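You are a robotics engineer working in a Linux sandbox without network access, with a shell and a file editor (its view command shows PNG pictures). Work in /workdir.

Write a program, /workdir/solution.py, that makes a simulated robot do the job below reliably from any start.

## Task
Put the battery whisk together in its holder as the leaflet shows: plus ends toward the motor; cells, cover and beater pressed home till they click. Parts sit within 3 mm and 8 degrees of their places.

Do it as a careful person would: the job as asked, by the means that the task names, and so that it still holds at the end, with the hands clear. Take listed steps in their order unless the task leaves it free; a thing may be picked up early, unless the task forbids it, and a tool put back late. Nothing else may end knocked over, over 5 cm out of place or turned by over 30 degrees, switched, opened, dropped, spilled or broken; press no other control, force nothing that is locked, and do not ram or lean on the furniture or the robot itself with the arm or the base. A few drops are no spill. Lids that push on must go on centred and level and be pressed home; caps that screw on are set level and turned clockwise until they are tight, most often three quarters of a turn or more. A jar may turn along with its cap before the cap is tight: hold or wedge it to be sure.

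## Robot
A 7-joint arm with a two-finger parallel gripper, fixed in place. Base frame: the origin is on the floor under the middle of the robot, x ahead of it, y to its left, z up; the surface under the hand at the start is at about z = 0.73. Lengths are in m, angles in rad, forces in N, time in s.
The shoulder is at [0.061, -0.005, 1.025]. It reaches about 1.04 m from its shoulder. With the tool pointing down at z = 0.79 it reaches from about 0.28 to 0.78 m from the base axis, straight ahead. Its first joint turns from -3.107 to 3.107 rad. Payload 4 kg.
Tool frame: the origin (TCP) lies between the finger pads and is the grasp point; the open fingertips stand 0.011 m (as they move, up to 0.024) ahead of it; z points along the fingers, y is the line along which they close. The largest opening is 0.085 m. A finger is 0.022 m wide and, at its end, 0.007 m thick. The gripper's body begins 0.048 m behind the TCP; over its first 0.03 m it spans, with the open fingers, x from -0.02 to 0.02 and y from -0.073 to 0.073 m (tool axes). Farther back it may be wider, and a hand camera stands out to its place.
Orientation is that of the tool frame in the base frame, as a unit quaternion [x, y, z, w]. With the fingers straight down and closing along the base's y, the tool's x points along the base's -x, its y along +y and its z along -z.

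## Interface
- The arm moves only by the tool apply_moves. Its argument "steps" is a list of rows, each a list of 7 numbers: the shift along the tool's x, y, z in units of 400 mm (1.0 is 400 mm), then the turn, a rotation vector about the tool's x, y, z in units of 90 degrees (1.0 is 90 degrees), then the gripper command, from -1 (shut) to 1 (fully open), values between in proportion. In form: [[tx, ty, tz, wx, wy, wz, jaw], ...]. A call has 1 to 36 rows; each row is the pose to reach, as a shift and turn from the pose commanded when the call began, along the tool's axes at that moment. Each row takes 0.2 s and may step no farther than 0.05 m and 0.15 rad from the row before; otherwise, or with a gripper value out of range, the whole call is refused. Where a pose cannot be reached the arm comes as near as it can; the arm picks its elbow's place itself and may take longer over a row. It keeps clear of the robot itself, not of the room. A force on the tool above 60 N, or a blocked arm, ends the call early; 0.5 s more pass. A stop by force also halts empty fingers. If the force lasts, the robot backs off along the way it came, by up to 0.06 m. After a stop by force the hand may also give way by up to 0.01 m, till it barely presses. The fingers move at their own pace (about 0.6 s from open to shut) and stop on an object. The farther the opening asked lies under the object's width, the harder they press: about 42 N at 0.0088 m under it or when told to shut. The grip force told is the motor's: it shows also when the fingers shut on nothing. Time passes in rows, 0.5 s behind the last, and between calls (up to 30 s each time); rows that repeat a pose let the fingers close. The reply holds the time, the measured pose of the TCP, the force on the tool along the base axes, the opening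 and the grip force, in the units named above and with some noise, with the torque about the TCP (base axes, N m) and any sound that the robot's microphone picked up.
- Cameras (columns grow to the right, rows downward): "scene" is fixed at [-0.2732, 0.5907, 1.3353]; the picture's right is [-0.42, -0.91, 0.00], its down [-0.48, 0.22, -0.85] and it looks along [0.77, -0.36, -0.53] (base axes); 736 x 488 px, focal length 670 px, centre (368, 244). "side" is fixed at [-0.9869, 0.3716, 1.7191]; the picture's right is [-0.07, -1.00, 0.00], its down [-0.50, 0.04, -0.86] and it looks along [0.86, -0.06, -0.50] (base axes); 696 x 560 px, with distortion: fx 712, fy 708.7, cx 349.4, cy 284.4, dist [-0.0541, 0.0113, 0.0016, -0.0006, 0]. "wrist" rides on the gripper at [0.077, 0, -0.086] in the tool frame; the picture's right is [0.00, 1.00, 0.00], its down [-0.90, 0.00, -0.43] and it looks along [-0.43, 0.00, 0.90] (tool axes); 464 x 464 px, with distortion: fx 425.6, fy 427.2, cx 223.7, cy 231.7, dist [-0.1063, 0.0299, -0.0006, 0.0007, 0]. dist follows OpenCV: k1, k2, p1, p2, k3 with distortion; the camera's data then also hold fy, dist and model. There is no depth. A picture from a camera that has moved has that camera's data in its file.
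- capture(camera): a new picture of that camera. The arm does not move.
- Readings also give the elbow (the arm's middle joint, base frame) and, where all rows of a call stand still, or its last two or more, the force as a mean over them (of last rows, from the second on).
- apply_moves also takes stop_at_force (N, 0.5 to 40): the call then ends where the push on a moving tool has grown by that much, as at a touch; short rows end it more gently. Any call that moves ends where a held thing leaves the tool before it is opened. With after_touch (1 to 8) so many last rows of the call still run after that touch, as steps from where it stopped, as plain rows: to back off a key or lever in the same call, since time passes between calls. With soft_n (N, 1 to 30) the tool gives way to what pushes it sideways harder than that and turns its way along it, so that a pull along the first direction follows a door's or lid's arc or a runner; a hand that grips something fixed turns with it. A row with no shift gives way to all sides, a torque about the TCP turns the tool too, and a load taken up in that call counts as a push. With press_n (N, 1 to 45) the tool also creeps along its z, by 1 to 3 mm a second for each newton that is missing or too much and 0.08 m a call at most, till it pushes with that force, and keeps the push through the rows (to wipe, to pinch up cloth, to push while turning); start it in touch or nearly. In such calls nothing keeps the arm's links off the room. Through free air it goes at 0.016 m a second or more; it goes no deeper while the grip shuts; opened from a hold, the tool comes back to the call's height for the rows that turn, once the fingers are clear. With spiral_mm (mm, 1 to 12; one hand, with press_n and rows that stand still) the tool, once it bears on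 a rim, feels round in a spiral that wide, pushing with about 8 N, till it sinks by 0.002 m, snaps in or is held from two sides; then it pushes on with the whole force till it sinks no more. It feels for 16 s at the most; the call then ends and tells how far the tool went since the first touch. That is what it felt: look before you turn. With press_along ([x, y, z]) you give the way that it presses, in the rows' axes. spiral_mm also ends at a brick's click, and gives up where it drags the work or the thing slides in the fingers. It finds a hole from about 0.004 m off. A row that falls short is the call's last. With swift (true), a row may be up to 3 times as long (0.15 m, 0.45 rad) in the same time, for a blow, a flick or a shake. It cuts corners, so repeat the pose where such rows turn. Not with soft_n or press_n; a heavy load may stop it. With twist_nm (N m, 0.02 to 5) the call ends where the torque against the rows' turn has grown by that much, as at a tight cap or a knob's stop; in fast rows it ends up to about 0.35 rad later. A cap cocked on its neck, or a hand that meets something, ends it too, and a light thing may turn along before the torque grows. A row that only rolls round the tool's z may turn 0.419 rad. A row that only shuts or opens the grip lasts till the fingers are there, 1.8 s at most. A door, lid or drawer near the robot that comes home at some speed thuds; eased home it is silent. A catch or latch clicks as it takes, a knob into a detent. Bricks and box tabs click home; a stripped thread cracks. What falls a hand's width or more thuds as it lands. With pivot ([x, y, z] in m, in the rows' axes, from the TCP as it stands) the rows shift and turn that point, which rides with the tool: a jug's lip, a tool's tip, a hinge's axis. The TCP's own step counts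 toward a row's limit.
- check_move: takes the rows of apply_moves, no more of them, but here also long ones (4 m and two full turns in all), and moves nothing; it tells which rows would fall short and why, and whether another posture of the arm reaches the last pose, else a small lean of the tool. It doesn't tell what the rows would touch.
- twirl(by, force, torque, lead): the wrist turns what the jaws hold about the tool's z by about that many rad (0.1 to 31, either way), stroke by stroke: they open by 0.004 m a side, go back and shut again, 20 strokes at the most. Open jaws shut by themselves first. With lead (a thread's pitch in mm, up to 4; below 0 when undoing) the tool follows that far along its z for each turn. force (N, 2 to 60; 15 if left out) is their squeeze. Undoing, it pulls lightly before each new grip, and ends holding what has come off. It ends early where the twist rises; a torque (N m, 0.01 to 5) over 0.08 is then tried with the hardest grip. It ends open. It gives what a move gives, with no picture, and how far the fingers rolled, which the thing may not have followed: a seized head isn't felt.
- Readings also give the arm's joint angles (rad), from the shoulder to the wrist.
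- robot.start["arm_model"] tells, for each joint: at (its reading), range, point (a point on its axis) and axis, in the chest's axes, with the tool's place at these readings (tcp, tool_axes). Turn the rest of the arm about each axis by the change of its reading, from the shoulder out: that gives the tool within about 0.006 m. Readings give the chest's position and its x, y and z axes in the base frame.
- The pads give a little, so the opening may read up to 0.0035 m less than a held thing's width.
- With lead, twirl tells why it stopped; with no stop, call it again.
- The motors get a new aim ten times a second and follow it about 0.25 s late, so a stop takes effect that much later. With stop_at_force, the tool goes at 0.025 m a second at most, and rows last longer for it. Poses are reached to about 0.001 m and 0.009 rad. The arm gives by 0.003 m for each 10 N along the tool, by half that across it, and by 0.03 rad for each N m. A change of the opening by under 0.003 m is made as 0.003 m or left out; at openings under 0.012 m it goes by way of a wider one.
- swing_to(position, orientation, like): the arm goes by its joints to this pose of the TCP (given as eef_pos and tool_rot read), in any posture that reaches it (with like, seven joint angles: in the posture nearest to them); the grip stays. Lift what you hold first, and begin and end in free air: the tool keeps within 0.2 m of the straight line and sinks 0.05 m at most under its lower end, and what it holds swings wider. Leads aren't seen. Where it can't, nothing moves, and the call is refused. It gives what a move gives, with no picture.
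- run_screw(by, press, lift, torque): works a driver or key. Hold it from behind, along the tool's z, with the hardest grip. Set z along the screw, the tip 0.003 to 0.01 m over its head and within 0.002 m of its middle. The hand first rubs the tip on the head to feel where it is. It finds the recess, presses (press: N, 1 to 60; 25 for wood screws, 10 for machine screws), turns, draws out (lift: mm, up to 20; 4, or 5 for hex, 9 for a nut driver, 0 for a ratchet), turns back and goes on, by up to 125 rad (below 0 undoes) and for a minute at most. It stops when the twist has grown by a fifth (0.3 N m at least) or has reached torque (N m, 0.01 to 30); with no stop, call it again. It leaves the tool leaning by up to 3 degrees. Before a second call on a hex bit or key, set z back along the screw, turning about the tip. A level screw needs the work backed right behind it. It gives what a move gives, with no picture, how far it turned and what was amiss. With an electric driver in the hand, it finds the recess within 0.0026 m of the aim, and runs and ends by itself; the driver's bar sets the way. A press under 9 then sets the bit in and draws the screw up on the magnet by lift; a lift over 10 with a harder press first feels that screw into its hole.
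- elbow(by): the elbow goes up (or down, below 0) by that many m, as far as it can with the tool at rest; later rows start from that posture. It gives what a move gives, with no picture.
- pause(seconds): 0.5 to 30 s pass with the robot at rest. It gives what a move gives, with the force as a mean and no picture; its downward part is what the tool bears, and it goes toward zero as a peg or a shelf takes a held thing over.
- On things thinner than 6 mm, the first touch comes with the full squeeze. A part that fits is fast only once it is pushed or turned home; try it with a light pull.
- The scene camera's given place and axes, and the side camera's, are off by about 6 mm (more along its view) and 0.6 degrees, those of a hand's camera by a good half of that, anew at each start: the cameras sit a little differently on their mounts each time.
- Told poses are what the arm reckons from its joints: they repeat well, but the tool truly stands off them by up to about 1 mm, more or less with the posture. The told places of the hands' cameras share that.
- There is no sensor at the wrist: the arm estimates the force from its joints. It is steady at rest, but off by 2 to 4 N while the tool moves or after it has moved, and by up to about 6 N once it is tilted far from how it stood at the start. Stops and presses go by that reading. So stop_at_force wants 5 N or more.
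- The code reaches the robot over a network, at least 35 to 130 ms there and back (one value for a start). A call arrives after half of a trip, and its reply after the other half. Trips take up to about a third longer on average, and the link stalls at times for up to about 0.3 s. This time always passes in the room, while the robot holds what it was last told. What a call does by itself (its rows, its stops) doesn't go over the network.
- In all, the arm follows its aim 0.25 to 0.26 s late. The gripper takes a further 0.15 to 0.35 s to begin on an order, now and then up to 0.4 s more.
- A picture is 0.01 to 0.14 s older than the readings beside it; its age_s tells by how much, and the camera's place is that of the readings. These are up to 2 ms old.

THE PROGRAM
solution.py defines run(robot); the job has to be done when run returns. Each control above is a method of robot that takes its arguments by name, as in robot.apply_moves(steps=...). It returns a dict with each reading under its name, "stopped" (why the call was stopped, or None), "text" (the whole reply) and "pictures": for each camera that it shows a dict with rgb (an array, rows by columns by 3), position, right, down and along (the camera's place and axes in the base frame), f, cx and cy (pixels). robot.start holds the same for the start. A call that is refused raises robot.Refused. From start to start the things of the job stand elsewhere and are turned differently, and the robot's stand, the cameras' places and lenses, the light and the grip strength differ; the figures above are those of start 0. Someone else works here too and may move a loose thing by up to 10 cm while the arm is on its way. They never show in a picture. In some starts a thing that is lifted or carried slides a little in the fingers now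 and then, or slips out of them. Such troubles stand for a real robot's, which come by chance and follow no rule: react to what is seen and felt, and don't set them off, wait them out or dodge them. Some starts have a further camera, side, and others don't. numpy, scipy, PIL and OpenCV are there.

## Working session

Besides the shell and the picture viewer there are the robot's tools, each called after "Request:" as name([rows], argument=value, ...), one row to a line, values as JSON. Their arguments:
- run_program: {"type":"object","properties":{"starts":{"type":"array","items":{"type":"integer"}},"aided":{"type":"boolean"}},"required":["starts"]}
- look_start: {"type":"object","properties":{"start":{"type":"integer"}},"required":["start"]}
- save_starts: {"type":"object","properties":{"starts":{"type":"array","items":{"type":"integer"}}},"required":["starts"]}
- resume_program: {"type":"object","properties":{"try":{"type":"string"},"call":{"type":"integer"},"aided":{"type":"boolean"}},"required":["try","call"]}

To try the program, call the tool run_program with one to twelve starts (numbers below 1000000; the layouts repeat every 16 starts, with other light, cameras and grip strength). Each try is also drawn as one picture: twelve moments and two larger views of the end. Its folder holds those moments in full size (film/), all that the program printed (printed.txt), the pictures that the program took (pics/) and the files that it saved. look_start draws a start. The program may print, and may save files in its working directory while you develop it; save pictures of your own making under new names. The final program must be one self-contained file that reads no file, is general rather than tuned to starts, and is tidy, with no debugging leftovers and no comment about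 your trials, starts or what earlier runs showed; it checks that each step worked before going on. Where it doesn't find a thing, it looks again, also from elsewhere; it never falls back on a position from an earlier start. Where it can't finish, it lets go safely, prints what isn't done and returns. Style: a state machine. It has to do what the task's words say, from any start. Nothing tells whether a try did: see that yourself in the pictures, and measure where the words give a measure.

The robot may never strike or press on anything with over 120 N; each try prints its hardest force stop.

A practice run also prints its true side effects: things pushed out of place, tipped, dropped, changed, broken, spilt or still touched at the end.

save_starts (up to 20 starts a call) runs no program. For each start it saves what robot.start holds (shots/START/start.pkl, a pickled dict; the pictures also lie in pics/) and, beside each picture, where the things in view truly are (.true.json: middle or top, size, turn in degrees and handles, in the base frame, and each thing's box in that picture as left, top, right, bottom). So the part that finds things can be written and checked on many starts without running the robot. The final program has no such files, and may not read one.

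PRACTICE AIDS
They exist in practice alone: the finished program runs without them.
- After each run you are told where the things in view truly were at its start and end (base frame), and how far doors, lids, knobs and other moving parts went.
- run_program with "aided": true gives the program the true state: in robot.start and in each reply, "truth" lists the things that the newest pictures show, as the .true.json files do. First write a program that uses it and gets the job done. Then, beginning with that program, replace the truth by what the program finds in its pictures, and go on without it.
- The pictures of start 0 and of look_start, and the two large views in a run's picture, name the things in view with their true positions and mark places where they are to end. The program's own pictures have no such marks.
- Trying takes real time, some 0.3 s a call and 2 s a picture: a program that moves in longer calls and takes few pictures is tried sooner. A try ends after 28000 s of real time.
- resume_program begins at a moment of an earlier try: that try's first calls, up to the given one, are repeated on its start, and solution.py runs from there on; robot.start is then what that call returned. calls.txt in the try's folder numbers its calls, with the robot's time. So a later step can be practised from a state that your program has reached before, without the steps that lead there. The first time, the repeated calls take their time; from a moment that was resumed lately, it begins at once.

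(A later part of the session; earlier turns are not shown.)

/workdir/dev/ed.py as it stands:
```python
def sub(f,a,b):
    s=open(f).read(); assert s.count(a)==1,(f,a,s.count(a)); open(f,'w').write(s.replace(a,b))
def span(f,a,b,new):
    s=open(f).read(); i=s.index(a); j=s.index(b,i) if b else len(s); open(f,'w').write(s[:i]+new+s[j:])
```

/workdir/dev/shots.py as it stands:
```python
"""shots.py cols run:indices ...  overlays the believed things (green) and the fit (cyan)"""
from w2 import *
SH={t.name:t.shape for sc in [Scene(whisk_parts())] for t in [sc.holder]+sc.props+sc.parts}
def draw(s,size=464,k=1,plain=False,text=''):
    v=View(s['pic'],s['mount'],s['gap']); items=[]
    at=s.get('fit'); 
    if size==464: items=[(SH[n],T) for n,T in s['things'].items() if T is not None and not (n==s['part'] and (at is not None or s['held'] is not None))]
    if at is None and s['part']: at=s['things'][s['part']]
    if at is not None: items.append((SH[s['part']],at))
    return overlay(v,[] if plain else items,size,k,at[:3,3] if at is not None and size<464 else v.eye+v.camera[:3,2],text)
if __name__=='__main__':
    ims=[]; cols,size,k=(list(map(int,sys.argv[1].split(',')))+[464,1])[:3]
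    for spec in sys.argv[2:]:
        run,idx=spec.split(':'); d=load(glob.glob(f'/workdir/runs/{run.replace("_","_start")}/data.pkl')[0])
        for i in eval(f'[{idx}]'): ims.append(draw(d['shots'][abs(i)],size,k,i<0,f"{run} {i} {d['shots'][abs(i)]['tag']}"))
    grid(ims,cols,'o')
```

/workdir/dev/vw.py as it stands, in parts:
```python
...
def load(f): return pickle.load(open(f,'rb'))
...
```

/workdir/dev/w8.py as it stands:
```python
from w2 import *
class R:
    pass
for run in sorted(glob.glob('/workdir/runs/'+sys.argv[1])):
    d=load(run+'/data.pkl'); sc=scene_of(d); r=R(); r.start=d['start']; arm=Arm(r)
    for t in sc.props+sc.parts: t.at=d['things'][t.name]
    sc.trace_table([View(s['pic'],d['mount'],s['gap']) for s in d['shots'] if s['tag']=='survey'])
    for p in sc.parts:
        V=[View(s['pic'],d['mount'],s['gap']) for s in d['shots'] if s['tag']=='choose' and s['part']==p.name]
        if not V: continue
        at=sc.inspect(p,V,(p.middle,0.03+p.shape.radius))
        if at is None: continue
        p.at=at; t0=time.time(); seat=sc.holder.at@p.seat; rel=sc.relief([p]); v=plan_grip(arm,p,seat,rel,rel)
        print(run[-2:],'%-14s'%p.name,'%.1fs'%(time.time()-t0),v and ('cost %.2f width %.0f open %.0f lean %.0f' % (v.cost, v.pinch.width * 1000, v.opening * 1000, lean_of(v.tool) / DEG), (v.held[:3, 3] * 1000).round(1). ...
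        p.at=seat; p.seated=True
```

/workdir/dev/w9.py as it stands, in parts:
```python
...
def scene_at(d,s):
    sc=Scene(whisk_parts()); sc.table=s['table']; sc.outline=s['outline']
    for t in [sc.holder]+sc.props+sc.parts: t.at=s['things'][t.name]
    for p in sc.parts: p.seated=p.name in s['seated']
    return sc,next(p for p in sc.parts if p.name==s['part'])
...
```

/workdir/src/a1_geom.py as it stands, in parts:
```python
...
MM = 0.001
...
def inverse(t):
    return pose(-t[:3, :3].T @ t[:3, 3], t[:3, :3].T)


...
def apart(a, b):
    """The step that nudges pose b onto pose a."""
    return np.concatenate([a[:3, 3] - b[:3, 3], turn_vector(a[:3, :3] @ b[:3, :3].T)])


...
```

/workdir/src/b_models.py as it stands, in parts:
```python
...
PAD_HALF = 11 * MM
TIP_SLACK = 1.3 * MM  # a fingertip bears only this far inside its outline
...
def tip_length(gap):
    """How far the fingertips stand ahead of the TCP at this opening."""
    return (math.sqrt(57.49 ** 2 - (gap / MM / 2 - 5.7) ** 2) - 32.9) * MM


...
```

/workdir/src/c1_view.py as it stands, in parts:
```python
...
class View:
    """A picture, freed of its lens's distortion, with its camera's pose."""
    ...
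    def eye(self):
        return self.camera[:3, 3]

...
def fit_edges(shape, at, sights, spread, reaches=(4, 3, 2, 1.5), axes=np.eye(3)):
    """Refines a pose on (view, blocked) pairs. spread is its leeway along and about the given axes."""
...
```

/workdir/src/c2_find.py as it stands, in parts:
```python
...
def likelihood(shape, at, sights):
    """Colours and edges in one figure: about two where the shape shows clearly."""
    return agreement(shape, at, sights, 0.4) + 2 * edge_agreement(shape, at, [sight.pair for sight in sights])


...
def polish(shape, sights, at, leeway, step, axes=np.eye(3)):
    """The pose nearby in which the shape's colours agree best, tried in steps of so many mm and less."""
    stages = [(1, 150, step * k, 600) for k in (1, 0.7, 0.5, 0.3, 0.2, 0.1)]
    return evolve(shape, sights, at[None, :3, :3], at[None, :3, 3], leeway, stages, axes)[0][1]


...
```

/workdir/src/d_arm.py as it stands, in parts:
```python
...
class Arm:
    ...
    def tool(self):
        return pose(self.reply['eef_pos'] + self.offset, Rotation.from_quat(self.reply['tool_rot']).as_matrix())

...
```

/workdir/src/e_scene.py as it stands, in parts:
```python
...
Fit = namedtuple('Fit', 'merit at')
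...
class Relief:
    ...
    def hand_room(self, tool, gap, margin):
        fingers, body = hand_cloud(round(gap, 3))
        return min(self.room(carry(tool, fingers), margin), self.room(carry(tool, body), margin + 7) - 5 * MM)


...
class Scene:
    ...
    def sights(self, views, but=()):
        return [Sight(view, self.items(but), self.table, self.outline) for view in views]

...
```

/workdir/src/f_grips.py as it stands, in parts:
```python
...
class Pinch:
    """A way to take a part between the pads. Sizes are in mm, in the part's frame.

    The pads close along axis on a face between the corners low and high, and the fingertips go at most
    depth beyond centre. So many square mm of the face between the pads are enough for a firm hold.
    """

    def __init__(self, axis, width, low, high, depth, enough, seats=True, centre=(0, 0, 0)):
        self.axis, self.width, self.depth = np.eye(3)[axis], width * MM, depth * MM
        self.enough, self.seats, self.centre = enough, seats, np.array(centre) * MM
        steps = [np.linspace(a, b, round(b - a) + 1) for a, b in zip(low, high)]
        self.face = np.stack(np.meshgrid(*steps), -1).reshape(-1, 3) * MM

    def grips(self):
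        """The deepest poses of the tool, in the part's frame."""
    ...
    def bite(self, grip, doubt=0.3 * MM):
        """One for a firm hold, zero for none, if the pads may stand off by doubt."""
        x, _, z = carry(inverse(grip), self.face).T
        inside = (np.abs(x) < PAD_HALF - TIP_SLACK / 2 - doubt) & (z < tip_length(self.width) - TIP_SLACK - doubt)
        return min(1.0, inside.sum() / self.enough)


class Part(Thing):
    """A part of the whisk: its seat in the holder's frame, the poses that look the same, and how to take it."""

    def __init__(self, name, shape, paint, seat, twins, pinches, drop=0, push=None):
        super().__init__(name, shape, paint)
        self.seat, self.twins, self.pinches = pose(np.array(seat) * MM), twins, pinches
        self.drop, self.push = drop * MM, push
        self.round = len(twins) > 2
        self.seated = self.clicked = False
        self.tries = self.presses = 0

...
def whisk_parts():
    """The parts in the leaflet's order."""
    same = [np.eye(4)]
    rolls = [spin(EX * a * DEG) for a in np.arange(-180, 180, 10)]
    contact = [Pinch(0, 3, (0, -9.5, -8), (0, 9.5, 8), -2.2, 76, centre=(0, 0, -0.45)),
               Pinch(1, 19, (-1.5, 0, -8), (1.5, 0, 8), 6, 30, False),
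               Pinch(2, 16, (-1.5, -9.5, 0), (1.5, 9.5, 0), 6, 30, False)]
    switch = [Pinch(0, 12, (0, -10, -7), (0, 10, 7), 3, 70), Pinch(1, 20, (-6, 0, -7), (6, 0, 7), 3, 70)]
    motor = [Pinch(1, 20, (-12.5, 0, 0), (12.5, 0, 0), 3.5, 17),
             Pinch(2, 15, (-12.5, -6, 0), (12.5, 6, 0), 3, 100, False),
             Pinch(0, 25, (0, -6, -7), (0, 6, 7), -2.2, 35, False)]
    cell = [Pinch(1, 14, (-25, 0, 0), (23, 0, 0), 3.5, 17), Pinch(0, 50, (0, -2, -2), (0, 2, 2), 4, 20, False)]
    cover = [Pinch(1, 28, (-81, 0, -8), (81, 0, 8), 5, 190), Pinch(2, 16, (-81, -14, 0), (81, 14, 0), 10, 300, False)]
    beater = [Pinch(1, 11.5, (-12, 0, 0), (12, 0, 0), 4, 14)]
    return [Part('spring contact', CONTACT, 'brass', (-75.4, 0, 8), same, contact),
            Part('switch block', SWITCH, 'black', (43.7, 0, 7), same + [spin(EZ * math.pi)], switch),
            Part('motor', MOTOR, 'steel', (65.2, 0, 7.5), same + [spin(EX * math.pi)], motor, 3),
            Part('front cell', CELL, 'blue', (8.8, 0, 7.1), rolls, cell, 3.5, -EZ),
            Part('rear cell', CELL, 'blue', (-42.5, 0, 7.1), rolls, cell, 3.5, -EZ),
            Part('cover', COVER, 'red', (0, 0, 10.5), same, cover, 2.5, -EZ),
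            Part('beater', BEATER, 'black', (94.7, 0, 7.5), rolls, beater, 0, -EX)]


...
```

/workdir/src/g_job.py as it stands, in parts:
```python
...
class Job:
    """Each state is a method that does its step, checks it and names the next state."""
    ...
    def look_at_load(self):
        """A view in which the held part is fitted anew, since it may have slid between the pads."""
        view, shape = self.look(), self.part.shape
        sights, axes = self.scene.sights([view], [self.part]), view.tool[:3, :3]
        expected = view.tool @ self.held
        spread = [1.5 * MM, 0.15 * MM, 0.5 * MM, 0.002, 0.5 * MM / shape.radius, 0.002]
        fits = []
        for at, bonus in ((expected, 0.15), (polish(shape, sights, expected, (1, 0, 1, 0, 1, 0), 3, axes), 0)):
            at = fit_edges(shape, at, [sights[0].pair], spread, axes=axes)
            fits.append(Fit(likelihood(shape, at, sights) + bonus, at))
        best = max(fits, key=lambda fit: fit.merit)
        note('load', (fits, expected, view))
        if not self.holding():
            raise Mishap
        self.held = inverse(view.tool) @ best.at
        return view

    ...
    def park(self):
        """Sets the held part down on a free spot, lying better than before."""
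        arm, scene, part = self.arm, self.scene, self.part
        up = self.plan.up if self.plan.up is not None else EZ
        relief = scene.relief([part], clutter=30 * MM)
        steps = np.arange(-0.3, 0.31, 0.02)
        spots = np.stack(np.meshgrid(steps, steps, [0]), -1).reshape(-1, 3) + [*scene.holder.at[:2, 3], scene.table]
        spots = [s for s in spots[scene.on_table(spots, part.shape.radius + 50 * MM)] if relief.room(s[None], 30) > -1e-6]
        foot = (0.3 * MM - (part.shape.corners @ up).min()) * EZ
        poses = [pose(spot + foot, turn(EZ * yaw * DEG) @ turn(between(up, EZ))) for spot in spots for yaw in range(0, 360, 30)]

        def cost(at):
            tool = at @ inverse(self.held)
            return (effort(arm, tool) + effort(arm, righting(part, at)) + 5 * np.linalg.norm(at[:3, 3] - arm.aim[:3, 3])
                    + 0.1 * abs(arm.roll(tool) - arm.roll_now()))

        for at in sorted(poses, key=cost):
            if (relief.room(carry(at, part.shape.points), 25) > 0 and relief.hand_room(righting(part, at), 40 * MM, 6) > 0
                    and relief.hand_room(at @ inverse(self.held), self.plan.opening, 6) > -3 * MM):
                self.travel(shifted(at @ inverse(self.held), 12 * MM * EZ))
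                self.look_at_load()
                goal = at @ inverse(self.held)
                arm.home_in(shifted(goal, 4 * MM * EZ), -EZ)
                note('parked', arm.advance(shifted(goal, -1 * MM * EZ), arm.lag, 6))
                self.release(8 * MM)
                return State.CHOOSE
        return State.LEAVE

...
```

View /workdir/view/o.png

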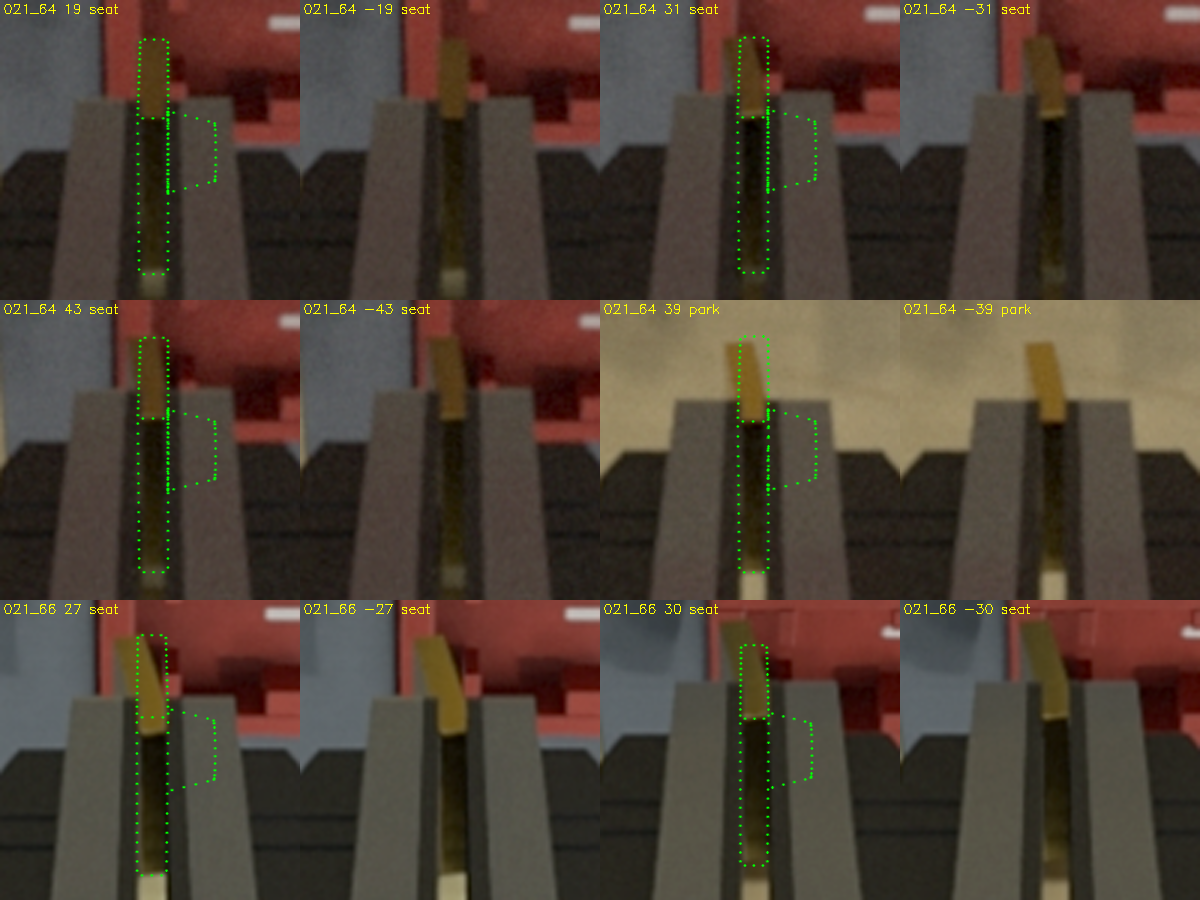

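```bash
cd /workdir; cut -c1-150 runs/021_start64/log.txt | grep -v "each\|shell\|sink 0.009\|hover\|gap (" | sed -n '92,175p'; echo; grep -A22 "LOCATE motor" runs/021_start69/log.txt | grep -v "each\|shell\|sink 0.009\|hover\|gap (" | cut -c1-150 | head -40; echo;  grep -A40 "LOCATE beater" runs/021_start72/log.txt | cut -c1-170 | grep -v "each\|shell\|hover\|gap ("
```

```text
   fit 1.92 rival 1.23 at [ 30.6 -47.  -19.9] up [-1.  0. -0.] yaw -55
   offset [-13.1 -47.0 -26.9 | -52.8 78.3 52.6]
#277 s51 GRIP switch block
   plan ('cost 19.68 width 20 open 36 lean 8', [10.0, 0.0, 23.1], [-1.0, 0.0, 0.0], 'graze', 'bite 0.66')
   arrived True [-0.3 0.0 0.4 | 0.1 -0.2 0.0]
#285 s52 PARK switch block
   load 2.20 [0.1 0.0 0.2 | -0.0 0.6 0.0] 1.47 [-4.3 -0.0 6.8 | -0.0 -3.7 0.0] gap 0.02
   parked [0.3 -0.0 -0.3 | -0.1 0.2 -0.1]
#298 s53 CHOOSE switch block
#298 s53 LOCATE switch block
   fit 2.20 rival 1.41 at [141.5 -28.5 -19.8] up [-1. -0. -0.] yaw -55
   offset [97.8 -28.5 -26.8 | 12.2 89.3 -12.3]
   fit 1.78 rival 1.78 at [197.8 -11.  -18.2] up [ 0.  0. -1.] yaw 2
#306 s55 GRIP switch block
   plan ('cost 12.28 width 20 open 36 lean 45', [-1.2, 0.0, 24.9], [0.0, 0.0, 1.0], 'graze', 'bite 0.94')
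   arrived True [-0.2 -0.1 0.6 | 0.1 -0.2 -0.1]
#314 s56 PARK switch block
   load 1.65 [0.2 -0.0 -0.1 | -0.0 -0.3 0.0] 1.22 [-5.2 -0.0 8.5 | -0.0 -12.6 0.0] gap 0.0205
   parked [-0.6 -0.0 -0.9 | -0.1 0.4 -0.4]
#327 s57 CHOOSE switch block
#327 s57 LOCATE switch block
   fit 2.18 rival 0.04 at [156.2 -41.7 -18.7] up [-0.  0.  1.] yaw 46
   offset [112.5 -41.7 -25.7 | -0.1 -0.0 45.5]
   fit 1.71 rival 1.71 at [197.9 -10.7 -18.2] up [-0. -0.  1.] yaw 2
#335 s59 GRIP switch block
   plan ('cost 0.03 width 20 open 36 lean 0', [0.0, 0.0, 24.3], None, '', 'bite 1.00')
   arrived True [0.3 -0.1 -0.1 | -0.1 -0.1 0.2]
#343 s60 SEAT switch block
   #345 apply_moves stopped in row 3: the held thing left the tool; the commanded pose is now the measured one None  [0.5002, 0.2796, 0.8322] [-0.5, -
#345 s60 RECOVER switch block
#346 s60 LOCATE switch block
   fit 2.15 rival 0.16 at [140.3 -35.1 -18.7] up [-0.  0.  1.] yaw -140
   offset [96.6 -35.1 -25.7 | -0.1 -0.0 40.1]
   fit 1.73 rival 1.72 at [198.1 -11.1 -18.2] up [-0.  0.  1.] yaw 2
#353 s62 GRIP switch block
   plan ('cost 0.03 width 20 open 36 lean 0', [0.0, 0.0, 24.3], None, '', 'bite 1.00')
   arrived True [0.0 0.8 0.3 | 0.0 0.2 0.1]
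#361 s63 SEAT switch block
   load 1.96 [-0.3 0.0 0.2 | 0.0 -1.5 -0.0] 1.25 [-4.6 0.0 7.1 | -0.0 0.6 -0.0] gap 0.02
   sink 0.0035 True [-0.4 -0.7 -0.5 | 0.2 0.1 0.3] [-0.57 -0.85 -0.2 ]
   sink 0 True [-0.4 -0.0 -0.0 | 0.2 0.1 0.3] [-0.29 -1.27  0.2 ]
#375 s64 CHECK switch block
   fit 1.81 rival 1.29 at [44.2  0.6  7. ] up [0. 0. 1.] yaw -0
   offset [0.5 0.6 0.0 | -0.1 -0.1 -0.3]
#383 s66 CHOOSE switch block
#383 s66 LOCATE motor
   fit 1.76 rival 1.25 at [198.3 -11.1 -19. ] up [ 0.   -0.04  1.  ] yaw 2
   offset [133.1 -11.1 -26.5 | -2.6 -0.3 1.7]
#389 s68 GRIP motor
   plan ('cost 0.01 width 20 open 36 lean 2', [0.0, 0.0, 20.9], None, '', 'bite 1.00')
   arrived True [0.0 -0.6 -1.1 | -0.1 -0.1 -0.3]
#397 s69 SEAT motor
   load 1.75 [-0.3 0.1 -0.4 | 0.0 1.3 0.0] 1.19 [-4.7 0.1 4.8 | 0.0 -1.1 -0.0] gap 0.0205
   sink 0.0035 True [-0.3 0.3 -0.7 | 0.1 0.2 -0.1] [ 0.64  0.49 -1.2 ]
#410 s70 CHECK motor
   fit 1.88 rival 1.54 at [64.6  0.8  7.5] up [ 0. -0.  1.] yaw 0
   offset [-0.6 0.8 -0.0 | -0.1 -0.1 0.2]
#418 s72 CHOOSE motor
#418 s72 LOCATE front cell
   fit 2.08 rival 1.63 at [ 144.5 -169.   -18.5] up [ 0.   -0.76 -0.65] yaw 90
   offset [135.7 -169.0 -25.6 | -0.0 0.2 89.6]
   fit 1.86 rival 1.34 at [  92.7 -179.   -18.6] up [-0.   -0.79  0.61] yaw -115
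#424 s74 GRIP front cell
   plan ('cost 0.00 width 14 open 30 lean 1', [0.0, 0.0, 21.1], None, '', 'bite 1.00')
   arrived True [0.4 -0.1 0.5 | 0.3 0.3 0.0]
#432 s75 SEAT front cell
   load 1.50 [-0.7 0.1 0.1 | 0.0 -0.3 -0.0] 0.86 [-5.4 0.1 4.5 | -0.0 0.2 -0.0] gap 0.014
   sink 0.0035 True [-0.8 0.1 0.2 | 0.2 -0.2 0.4] [-0.64 -0.78 -1.8 ]
#445 s76 PRESS front cell
   press (20, array([-1.4,  0.4,  7.5]), np.float64(-0.0015554577356726718), [])
   #450 apply_moves None snap  [0.4466, 0.3694, 0.7933] [-3.3, -1.3, 19.7] [1.121, 0.873, 0.634, 1.538, -0.609, 0.927, -1.063]
   press (30, array([-3.3, -1.3, 19.7]), np.float64(-0.0017554577356726497), ['snap'])
   press ('end', array([-3.3, -1.3, 19.7]), np.float64(-0.0017554577356726497), [])
#451 s76 CHECK front cell
   fit 1.99 rival 1.19 at [10.2 -0.1  7. ] up [-0.    0.01  1.  ] yaw 0
   offset [1.4 -0.1 -0.1 | 0.0 -0.1 0.1]
#459 s78 CHOOSE front cell
#459 s78 LOCATE rear cell
   fit 1.86 rival 1.42 at [  92.7 -179.1  -18.6] up [-0.   -0.79  0.61] yaw -115
   offset [135.2 -179.1 -25.7 | 0.0 -0.1 -114.9]
#465 s80 GRIP rear cell
   plan ('cost 0.01 width 14 open 30 lean 3', [0.0, 0.0, 21.1], None, '', 'bite 1.00')
   arrived True [-0.2 0.2 -0.0 | 0.1 -0.1 -0.1]
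#473 s81 SEAT rear cell

#138 s29 LOCATE motor
   fit 1.96 rival 1.39 at [ 220.  -139.5  -18.3] up [ 0.  0. -1.] yaw -5
   offset [154.8 -139.5 -25.8 | -0.0 -0.0 -5.2]
#144 s31 GRIP motor
   plan ('cost 0.00 width 20 open 36 lean 0', [0.0, 0.0, 20.9], None, '', 'bite 1.00')
   arrived True [0.2 -1.1 -0.8 | -0.2 0.2 0.0]
#152 s32 SEAT motor
   #154 apply_moves stopped in row 4: the held thing left the tool; the commanded pose is now the measured one thud  [0.4888, 0.2452, 0.8293] [-0.4, 0
#154 s32 RECOVER motor
#155 s32 LOCATE motor
   fit 1.99 rival 1.65 at [149.5 -90.  -18.4] up [-0.  0. -1.] yaw -0
   offset [84.3 -90.0 -25.9 | -0.0 -0.0 -0.1]
   fit 2.04 rival 2.04 at [133.8 -59.1 -18.9] up [ 0.    0.04 -1.  ] yaw 179
#162 s34 GRIP motor
   plan ('cost 1.80 width 20 open 24 lean 0', [0.0, 0.0, 20.9], None, '', 'bite 1.00')
   arrived True [-0.9 -0.0 -0.1 | 0.0 0.1 -0.3]
#170 s35 SEAT motor
   load 1.69 [-0.9 0.0 -0.0 | 0.0 1.6 -0.0] 1.51 [-1.5 0.1 0.9 | 0.0 1.6 -0.0] gap 0.0205
   sink 0.0035 True [-0.2 -0.3 -0.6 | -0.1 -0.1 -0.0] [0.42 0.57 1.2 ]
#179 s36 CHECK motor
   fit 2.10 rival 1.54 at [65.5 -0.2  7.8] up [-0.02 -0.06  1.  ] yaw 0
   offset [0.3 -0.2 0.3 | -3.5 0.8 0.3]
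#187 s38 CHOOSE motor
#187 s38 LOCATE front cell
   fit 2.14 rival 1.71 at [203.3 -23.7 -18.9] up [ 0.   -0.81 -0.58] yaw 120

#271 s50 LOCATE beater
   fit 0.49 rival 0.39 at [495.8 189.1 -16.9] up [-0.    0.06 -1.  ] yaw 66
   fit 0.68 rival 0.42 at [490.8 189.2 -16.9] up [-0.    0.04 -1.  ] yaw 88
#280 s53 SEARCH beater
#287 s55 SURVEY beater
#311 s63 TAKE_STOCK beater
#311 s63 CHOOSE beater
#311 s63 LOCATE beater
   fit 2.21 rival 0.78 at [75.3 89.9 -5.1] up [0.   0.41 0.91] yaw -2
   offset [-18.1 89.3 -12.6 | 0.0 0.1 -2.6]
#317 s65 GRIP beater
   plan ('cost 0.22 width 12 open 28 lean 4', [9.0, 0.0, 20.6], None, '', 'bite 1.00')
   arrived True [-0.3 -0.2 0.2 | -0.2 -0.2 -0.2]
#325 s66 PUSH_ON beater
   load 2.32 [-0.6 0.1 -0.0 | -0.0 -0.0 -0.1] 1.87 [-7.3 -0.1 9.2 | 0.0 -2.4 -0.0] gap 0.012
   slide 0.01 True [-0.0 0.0 0.2 | 0.1 -0.0 -0.4] [ 4.38 -0.43 -0.11]
   slide 0.003 True [1.7 -0.1 0.7 | 0.0 -0.3 -0.4] [ 8.27  0.06 -0.12]
   #333 apply_moves None snap  [0.5825, 0.3032, 0.784] [8.1, -7.3, -1.7] [0.195, 1.08, -0.749, 1.204, 0.745, 1.115, 1.368]
   press (12, array([ 8.1, -7.3, -1.7]), np.float64(-0.00041970590746163755), ['snap'])
#336 s67 CHECK beater
   fit 2.03 rival 1.02 at [93.9  0.9  6.2] up [-0.  0.  1.] yaw 1
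   offset [-0.4 0.1 -1.3 | -0.0 0.2 0.6]
#343 s69 CHOOSE beater
#343 s69 LEAVE None
```

```bash
cd /workdir; ./py - <<'E'
from ed import *
f='src/f_grips.py'
sub(f,"""depth beyond centre. So many square mm of the face between the pads are enough for a firm hold.
""","""depth beyond centre. So many square mm of the face between the pads are enough for a firm hold.
    A thin plate pops out unless the pads reach at least overlap past its edge.
""")
sub(f,"""seats=True, centre=(0, 0, 0)):
        self.axis, self.width, self.depth = np.eye(3)[axis], width * MM, depth * MM
""","""seats=True, centre=(0, 0, 0), overlap=0):
        self.axis, self.width, self.depth, self.overlap = np.eye(3)[axis], width * MM, depth * MM, overlap * MM
""")
span(f,"        inside = (np.abs(x) < PAD_HALF - TIP","\n\nclass Part",'''        behind = (tip_length(self.width) - TIP_SLACK - doubt - z)[np.abs(x) < PAD_HALF - TIP_SLACK / 2 - doubt]
        return min(1.0, (behind > 0).sum() / self.enough) * (behind > self.overlap).any()
''')
sub(f,"-2.2, 76, centre=(0, 0, -0.45))","-4.7, 30, centre=(0, 0, -0.45), overlap=3.3)")
f='src/g_job.py'
span(f,"        spread = [1.5 * MM, 0.15 * MM","        best = max(fits",'''        slid = polish(shape, sights, expected, (1, 0, 1, 0, 1, 0), 3, axes)
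        flat = [1.5 * MM, 0.15 * MM, 0.5 * MM, 0.002, 0.5 * MM / shape.radius, 0.002]
        cocked = [1.5 * MM, 1 * MM, 0.5 * MM, 1.5 * MM / shape.radius, 0.5 * MM / shape.radius, 0.002]
        fits = []
        for at, spread, bonus in ((expected, flat, 0.2), (expected, cocked, 0), (slid, flat, 0)):
            at = fit_edges(shape, at, [sights[0].pair], spread, axes=axes)
            fits.append(Fit(max(1.0, likelihood(shape, at, sights) + bonus), at))
''')
sub(f,"relief.hand_room(at @ inverse(self.held), self.plan.opening, 6) > -3 * MM","relief.hand_room(at @ inverse(self.held), self.plan.opening, 6) > -7 * MM")
E
cat > dev/y7.py <<'E'
from w9 import *
# replay of the load fits
for run in sorted(glob.glob('/workdir/runs/'+sys.argv[1])):
    d=load(run+'/data.pkl')
    for k,s in enumerate(d['shots']):
        if s['held'] is None or (len(sys.argv)>2 and not s['part'].startswith(sys.argv[2])): continue
        sc,p=scene_at(d,s); J=Job.__new__(Job); J.scene,J.part,J.held=sc,p,s['held']; v=View(s['pic'],s['mount'],s['gap'])
        J.look=lambda:v; J.holding=lambda:True; J.look_at_load(); fits,e,_=NOTES['load']; R=np.kron(np.eye(2),v.tool[:3,:3]).T
        print(run[-2:],k,'%-14s'%p.name,*['%.2f %s'%(f.merit,((R@apart(f.at,e))*[1e3,1e3,1e3,57,57,57]).round(1)) for f in fits],'<<<'*(np.argmax([f.merit for f in fits])>0))
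E
./py dev/y7.py '021*' | cut -c1-190; ./py dev/w8.py '010*' | cut -c1-150 | grep  "contact"
```

```text
36 spring contact 0.3s ('cost 0.48 width 3 open 19 lean 15', [-0.1, 0.0, 28.7], None)Traceback (most recent call last):
  File "/workdir/dev/y7.py", line 9, in <module>
    print(run[-2:],k,'%-14s'%p.name,*['%.2f %s'%(f.merit,((R@apart(f.at,e))*[1e3,1e3,1e3,57,57,57]).round(1)) for f in fits],'<<<'*(np.argmax([f.merit for f in fits])>0))
                                                                                                                             ~~~~~^^~~~~~~~~~~~~~~~~~~~~~~~~~~~~~~~~~~~~~
TypeError: can't multiply sequence by non-int of type 'numpy.bool'
```

```bash
cd /workdir; sed -i "s/'<<<'\*(np.argmax(\[f.merit for f in fits\])>0)/'<<<'*int(np.argmax([f.merit for f in fits])>0)/" dev/y7.py; ./py dev/y7.py '021*' | tr -s ' ' | cut -c1-150 | grep -v "cell\|cover\|beater" ; ./py dev/y7.py '021*' | grep "<<<" | grep -v contact
```

```text
64 19 spring contact 1.57 [ 0.5 -0. 0. 0. 0.3 -0. ] 1.39 [ 0.5 -0.1 0. 0.1 0.3 -0. ] 1.00 [-7.6 0. 10.5 -0. 13.6 0. ] 
64 23 spring contact 1.09 [-0.1 -0. -0. -0. 2.1 0. ] 1.47 [-0.1 0. -0. -4.9 2.4 0. ] 1.02 [-5.1 -0. 7.3 -0. 1.1 0. ] <<<
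64 27 spring contact 2.16 [-0.2 0. 0.1 -0. 0.1 0. ] 1.95 [-0.2 0. 0.1 -0.3 0.1 -0. ] 1.00 [-8.9 0. 15.9 -0. 27.6 0. ] 
64 31 spring contact 1.00 [-0.2 -0. -0. 0. 0.4 -0. ] 1.00 [-0.1 -0.4 -0. -0.8 0.4 0. ] 1.00 [-1.5 -0. 1.6 0. 20.9 -0. ] 
64 32 spring contact 1.00 [ 0.1 0. 0. -0. 0.4 -0. ] 1.00 [ 0.1 -0.4 0. -0.2 0.5 0. ] 1.00 [-3.2 -0. 2.2 0. 30.5 -0. ] 
64 33 spring contact 1.00 [ 0.2 0. 0. -0. 0.7 0. ] 1.00 [ 0.2 -0.1 0. -1.9 0.5 -0. ] 1.00 [-5.5 -0. 4.8 0. 32.1 -0. ] 
64 34 spring contact 1.00 [ 0.2 0. 0.1 -0. 1. 0. ] 1.00 [ 0. -0.4 0. 0. 0.3 0. ] 1.00 [-9.1 -0. 10.2 0. 25.4 -0. ] 
64 35 spring contact 1.00 [ 0.1 -0. 0. 0. 0.5 -0. ] 1.00 [ 0.1 -0.5 0. 0.8 0.4 -0. ] 1.00 [-9.2 -0. 10.2 0. 22.5 -0. ] 
64 36 spring contact 1.00 [-0. -0. 0. 0. 0.1 -0. ] 1.00 [-0. -0.8 0. 2.7 0.2 0. ] 1.00 [-3.8 0. 2.4 -0. 26.9 0. ] 
64 37 spring contact 1.00 [ 0. 0. 0. -0. 0.1 0. ] 1.00 [ 0.1 -0.1 0. -2.1 0.2 0. ] 1.00 [-3.9 -0. 1.6 0. 32.2 -0. ] 
64 38 spring contact 1.00 [ 0. 0. 0. -0. 0. 0.] 1.00 [ 0. -0. 0. -2.4 0.1 0. ] 1.00 [-4. -0. 0.7 0. 36.8 -0. ] 
64 39 spring contact 1.00 [ 0. 0. -0. 0. -0.4 0. ] 1.58 [-0. -0.9 0. 5.4 -0.6 -0. ] 1.00 [ 0.7 -0. -3.5 0. 27.9 -0. ] <<<
64 43 spring contact 1.00 [-0.3 -0. -0. -0. 0.9 -0. ] 1.32 [-0.2 -0.5 -0. 6.2 1.2 0. ] 1.00 [-3. -0. 4.4 0. 1.7 -0. ] <<<
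64 44 spring contact 1.00 [ 0.1 -0. 0. 0. 0.7 -0. ] 1.00 [ 0.1 -0.5 0. 3.1 0.7 0. ] 1.00 [-3.7 -0. 5.1 0. -0.9 -0. ] 
64 45 spring contact 1.00 [ 0. -0. 0. 0. 0.2 -0. ] 1.00 [ 0. -0.7 0. 2.4 0.3 0. ] 1.00 [-3.3 -0. 4.2 0. 15. -0. ] 
64 46 spring contact 1.00 [ 0.3 -0. 0. 0. 0.4 -0. ] 1.00 [ 0.3 -0.2 0. 2.2 0.5 0. ] 1.00 [-3.5 -0. 5.4 0. 2.3 -0. ] 
64 52 switch block 2.25 [ 0.1 0. 0.2 -0. 0.6 0. ] 2.06 [ 0.1 0. 0.2 -0.4 0.6 0. ] 1.35 [-4.9 -0. 7.4 -0. -6.2 0. ] 
64 56 switch block 1.70 [ 0.2 -0. -0.1 -0. -0.3 0. ] 1.55 [ 0.2 -0.1 -0.1 -1.1 -0.2 -0. ] 1.31 [-3.4 0. 6.5 -0. 31.3 0. ] 
64 63 switch block 2.01 [-0.3 0. 0.2 0. -1.5 -0. ] 1.82 [-0.3 0. 0.2 0.1 -1.5 -0. ] 1.23 [-5. 0. 7.8 -0. 0.8 -0. ] 
64 69 motor 1.80 [-0.3 0.1 -0.4 0. 1.3 0. ] 1.67 [-0.4 0.1 -0.3 1.3 1.1 0. ] 1.16 [-5.4 0.2 5.6 0. -1.4 -0. ] 
66 20 spring contact 2.49 [-0.3 -0. 0.1 0. 1.2 -0. ] 2.30 [-0.4 -0. 0.1 0.1 1.2 0. ] 2.09 [-5.8 0. 8.2 0. 16.9 -0. ] 
66 27 spring contact 1.00 [ 0.1 -0. 0. 0. -0.1 -0. ] 1.08 [ 0.1 -0.4 0. 0.3 -0.1 -0. ] 1.00 [-4.1 -0. 4.1 0. 19.8 -0. ] <<<
66 28 spring contact 1.00 [ 0.1 -0. 0. 0. -0.1 -0. ] 1.00 [ 0. -0.4 0. -2.4 -0.1 -0. ] 1.00 [-5.8 -0. 5.8 -0. 21.1 0. ] 
66 29 spring contact 1.00 [ 0. -0. 0. 0. -0. -0.] 1.00 [ 0.2 -0.9 0. -11.2 -0. 0. ] 1.00 [-5.5 -0. 5.5 -0. 21.3 0. ] 
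66 30 spring contact 1.00 [-0.2 -0. -0. -0. 0.1 0. ] 1.04 [-0.1 -0.5 -0. 5.6 -0. 0. ] 1.00 [-5.6 0. 3.6 0. -8.8 -0. ] <<<
67 19 spring contact 1.48 [-0.4 -0. 0. 0. 0.4 -0. ] 1.65 [-0.4 -0.4 0. -0.1 0.5 0. ] 1.00 [-3.9 -0. 6.6 0. -4.2 -0. ] <<<
67 20 spring contact 1.20 [ 0. -0. 0. 0. 0. -0.] 1.45 [-0. -0.4 0. -0.1 0.1 -0. ] 1.00 [-2. -0. 2.4 0. -1.8 -0. ] <<<
67 26 switch block 2.01 [-0.7 -0. 0.3 -0. -1.4 0. ] 1.92 [-0.7 0.1 0.3 -0.9 -1.4 -0. ] 1.18 [-4.9 -0. 7.6 0. 3.2 -0. ] 
67 32 motor 1.72 [-0.1 0. 0.1 0. 1.2 -0. ] 1.65 [-0. 0.2 -0.1 4.1 1.1 -0. ] 1.46 [-0.8 0. 1.1 0. 0.7 -0. ] 
69 17 spring contact 1.00 [-0. -0. 0. 0. -0.5 -0. ] 1.13 [-0. -0.6 0. 1.4 -0.6 0. ] 1.00 [-1.4 -0. 1.9 0. 17. -0. ] <<<
69 18 spring contact 1.00 [ 0. -0. 0. 0. -0.2 -0. ] 1.08 [ 0. -0.6 0. 1.2 -0.3 -0. ] 1.00 [-2.4 -0. 3.8 0. 13.8 -0. ] <<<
69 19 spring contact 1.00 [-0. -0. 0. 0. -0.2 -0. ] 1.03 [-0. -0.5 -0. 1.2 -0.3 -0. ] 1.00 [-2. -0. 3.2 0. 18.2 -0. ] <<<
69 20 spring contact 1.00 [-0. -0. 0. 0. -0.1 -0. ] 1.03 [-0. -0.5 0. 0.5 -0.1 0. ] 1.00 [-2.8 -0.1 4.6 0. 18.2 -0. ] <<<
69 26 switch block 2.05 [-0.2 0.1 0.1 0. -1.6 -0. ] 1.89 [-0.3 0. 0.2 0.5 -1.5 -0. ] 1.53 [-3.1 0.1 4.7 0. -0.1 -0. ] 
69 35 motor 1.74 [-0.9 0. -0. 0. 1.6 -0. ] 1.77 [-0.9 0.1 -0.1 4.5 1.6 0. ] 1.15 [-10. -0.1 11.3 -0. -2.9 0. ] <<<
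71 17 spring contact 1.43 [-0.4 -0.1 -0. 0. -0.1 -0. ] 1.85 [-0.4 -0.3 -0. 0.9 -0.1 -0. ] 1.11 [-0.4 -0.1 -0.3 0. -1.3 -0. ] <<<
71 18 spring contact 1.40 [-0.1 -0.1 -0.1 0. -0.2 -0. ] 1.45 [-0.1 -0.2 -0. 0.8 -0.2 -0. ] 1.00 [-0.6 -0.1 0.6 0. 4.9 -0. ] <<<
71 19 spring contact 1.58 [ 0. -0.1 0. 0. -0. -0. ] 1.53 [ 0. -0.1 0. 0.9 -0. -0. ] 1.10 [-0.9 -0.1 1.2 0. 16. -0. ] 
71 20 spring contact 1.61 [-0. -0. -0. 0. -0.1 -0. ] 1.47 [-0. -0. -0. 0.7 -0.1 -0. ] 1.09 [-2.1 -0. 3.2 0. 14.2 -0. ] 
71 26 switch block 1.97 [ 0.1 0. 0.2 0. -1.9 -0. ] 1.81 [ 0.1 -0.1 0.2 0.8 -1.8 -0. ] 1.34 [-4.5 -0. 7.5 -0. 0.4 -0. ] 
71 32 motor 1.64 [-1. 0. -0.1 -0. -0.1 0. ] 1.61 [-1. -0. -0.2 -4.2 1.2 0. ] 1.23 [-6.9 -0. 6.8 0. -3.4 -0. ] 
72 17 spring contact 1.29 [-0.5 -0.1 -0. 0. -0.3 -0. ] 1.65 [-0.5 -0.3 -0. 1.3 -0.3 -0. ] 1.08 [-0.5 -0.1 -0. 0. -0.3 -0. ] <<<
72 23 switch block 2.17 [-0.5 0. 0.1 0. -2.1 0. ] 1.97 [-0.4 -0. 0.1 0.4 -2.1 0. ] 1.04 [-5.3 -0. 7.7 -0. 4. 0. ] 
72 29 motor 1.44 [-0.3 0.1 0. 0. 1.6 0. ] 1.33 [-0.2 0.1 -0.1 3.2 1.1 0. ] 1.09 [-4.1 0. 4.7 -0. -1.2 0. ] 
69 35 motor          1.74 [-0.9  0.  -0.   0.   1.6 -0. ] 1.77 [-0.9  0.1 -0.1  4.5  1.6  0. ] 1.15 [-10.   -0.1  11.3  -0.   -2.9   0. ] <<<
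```

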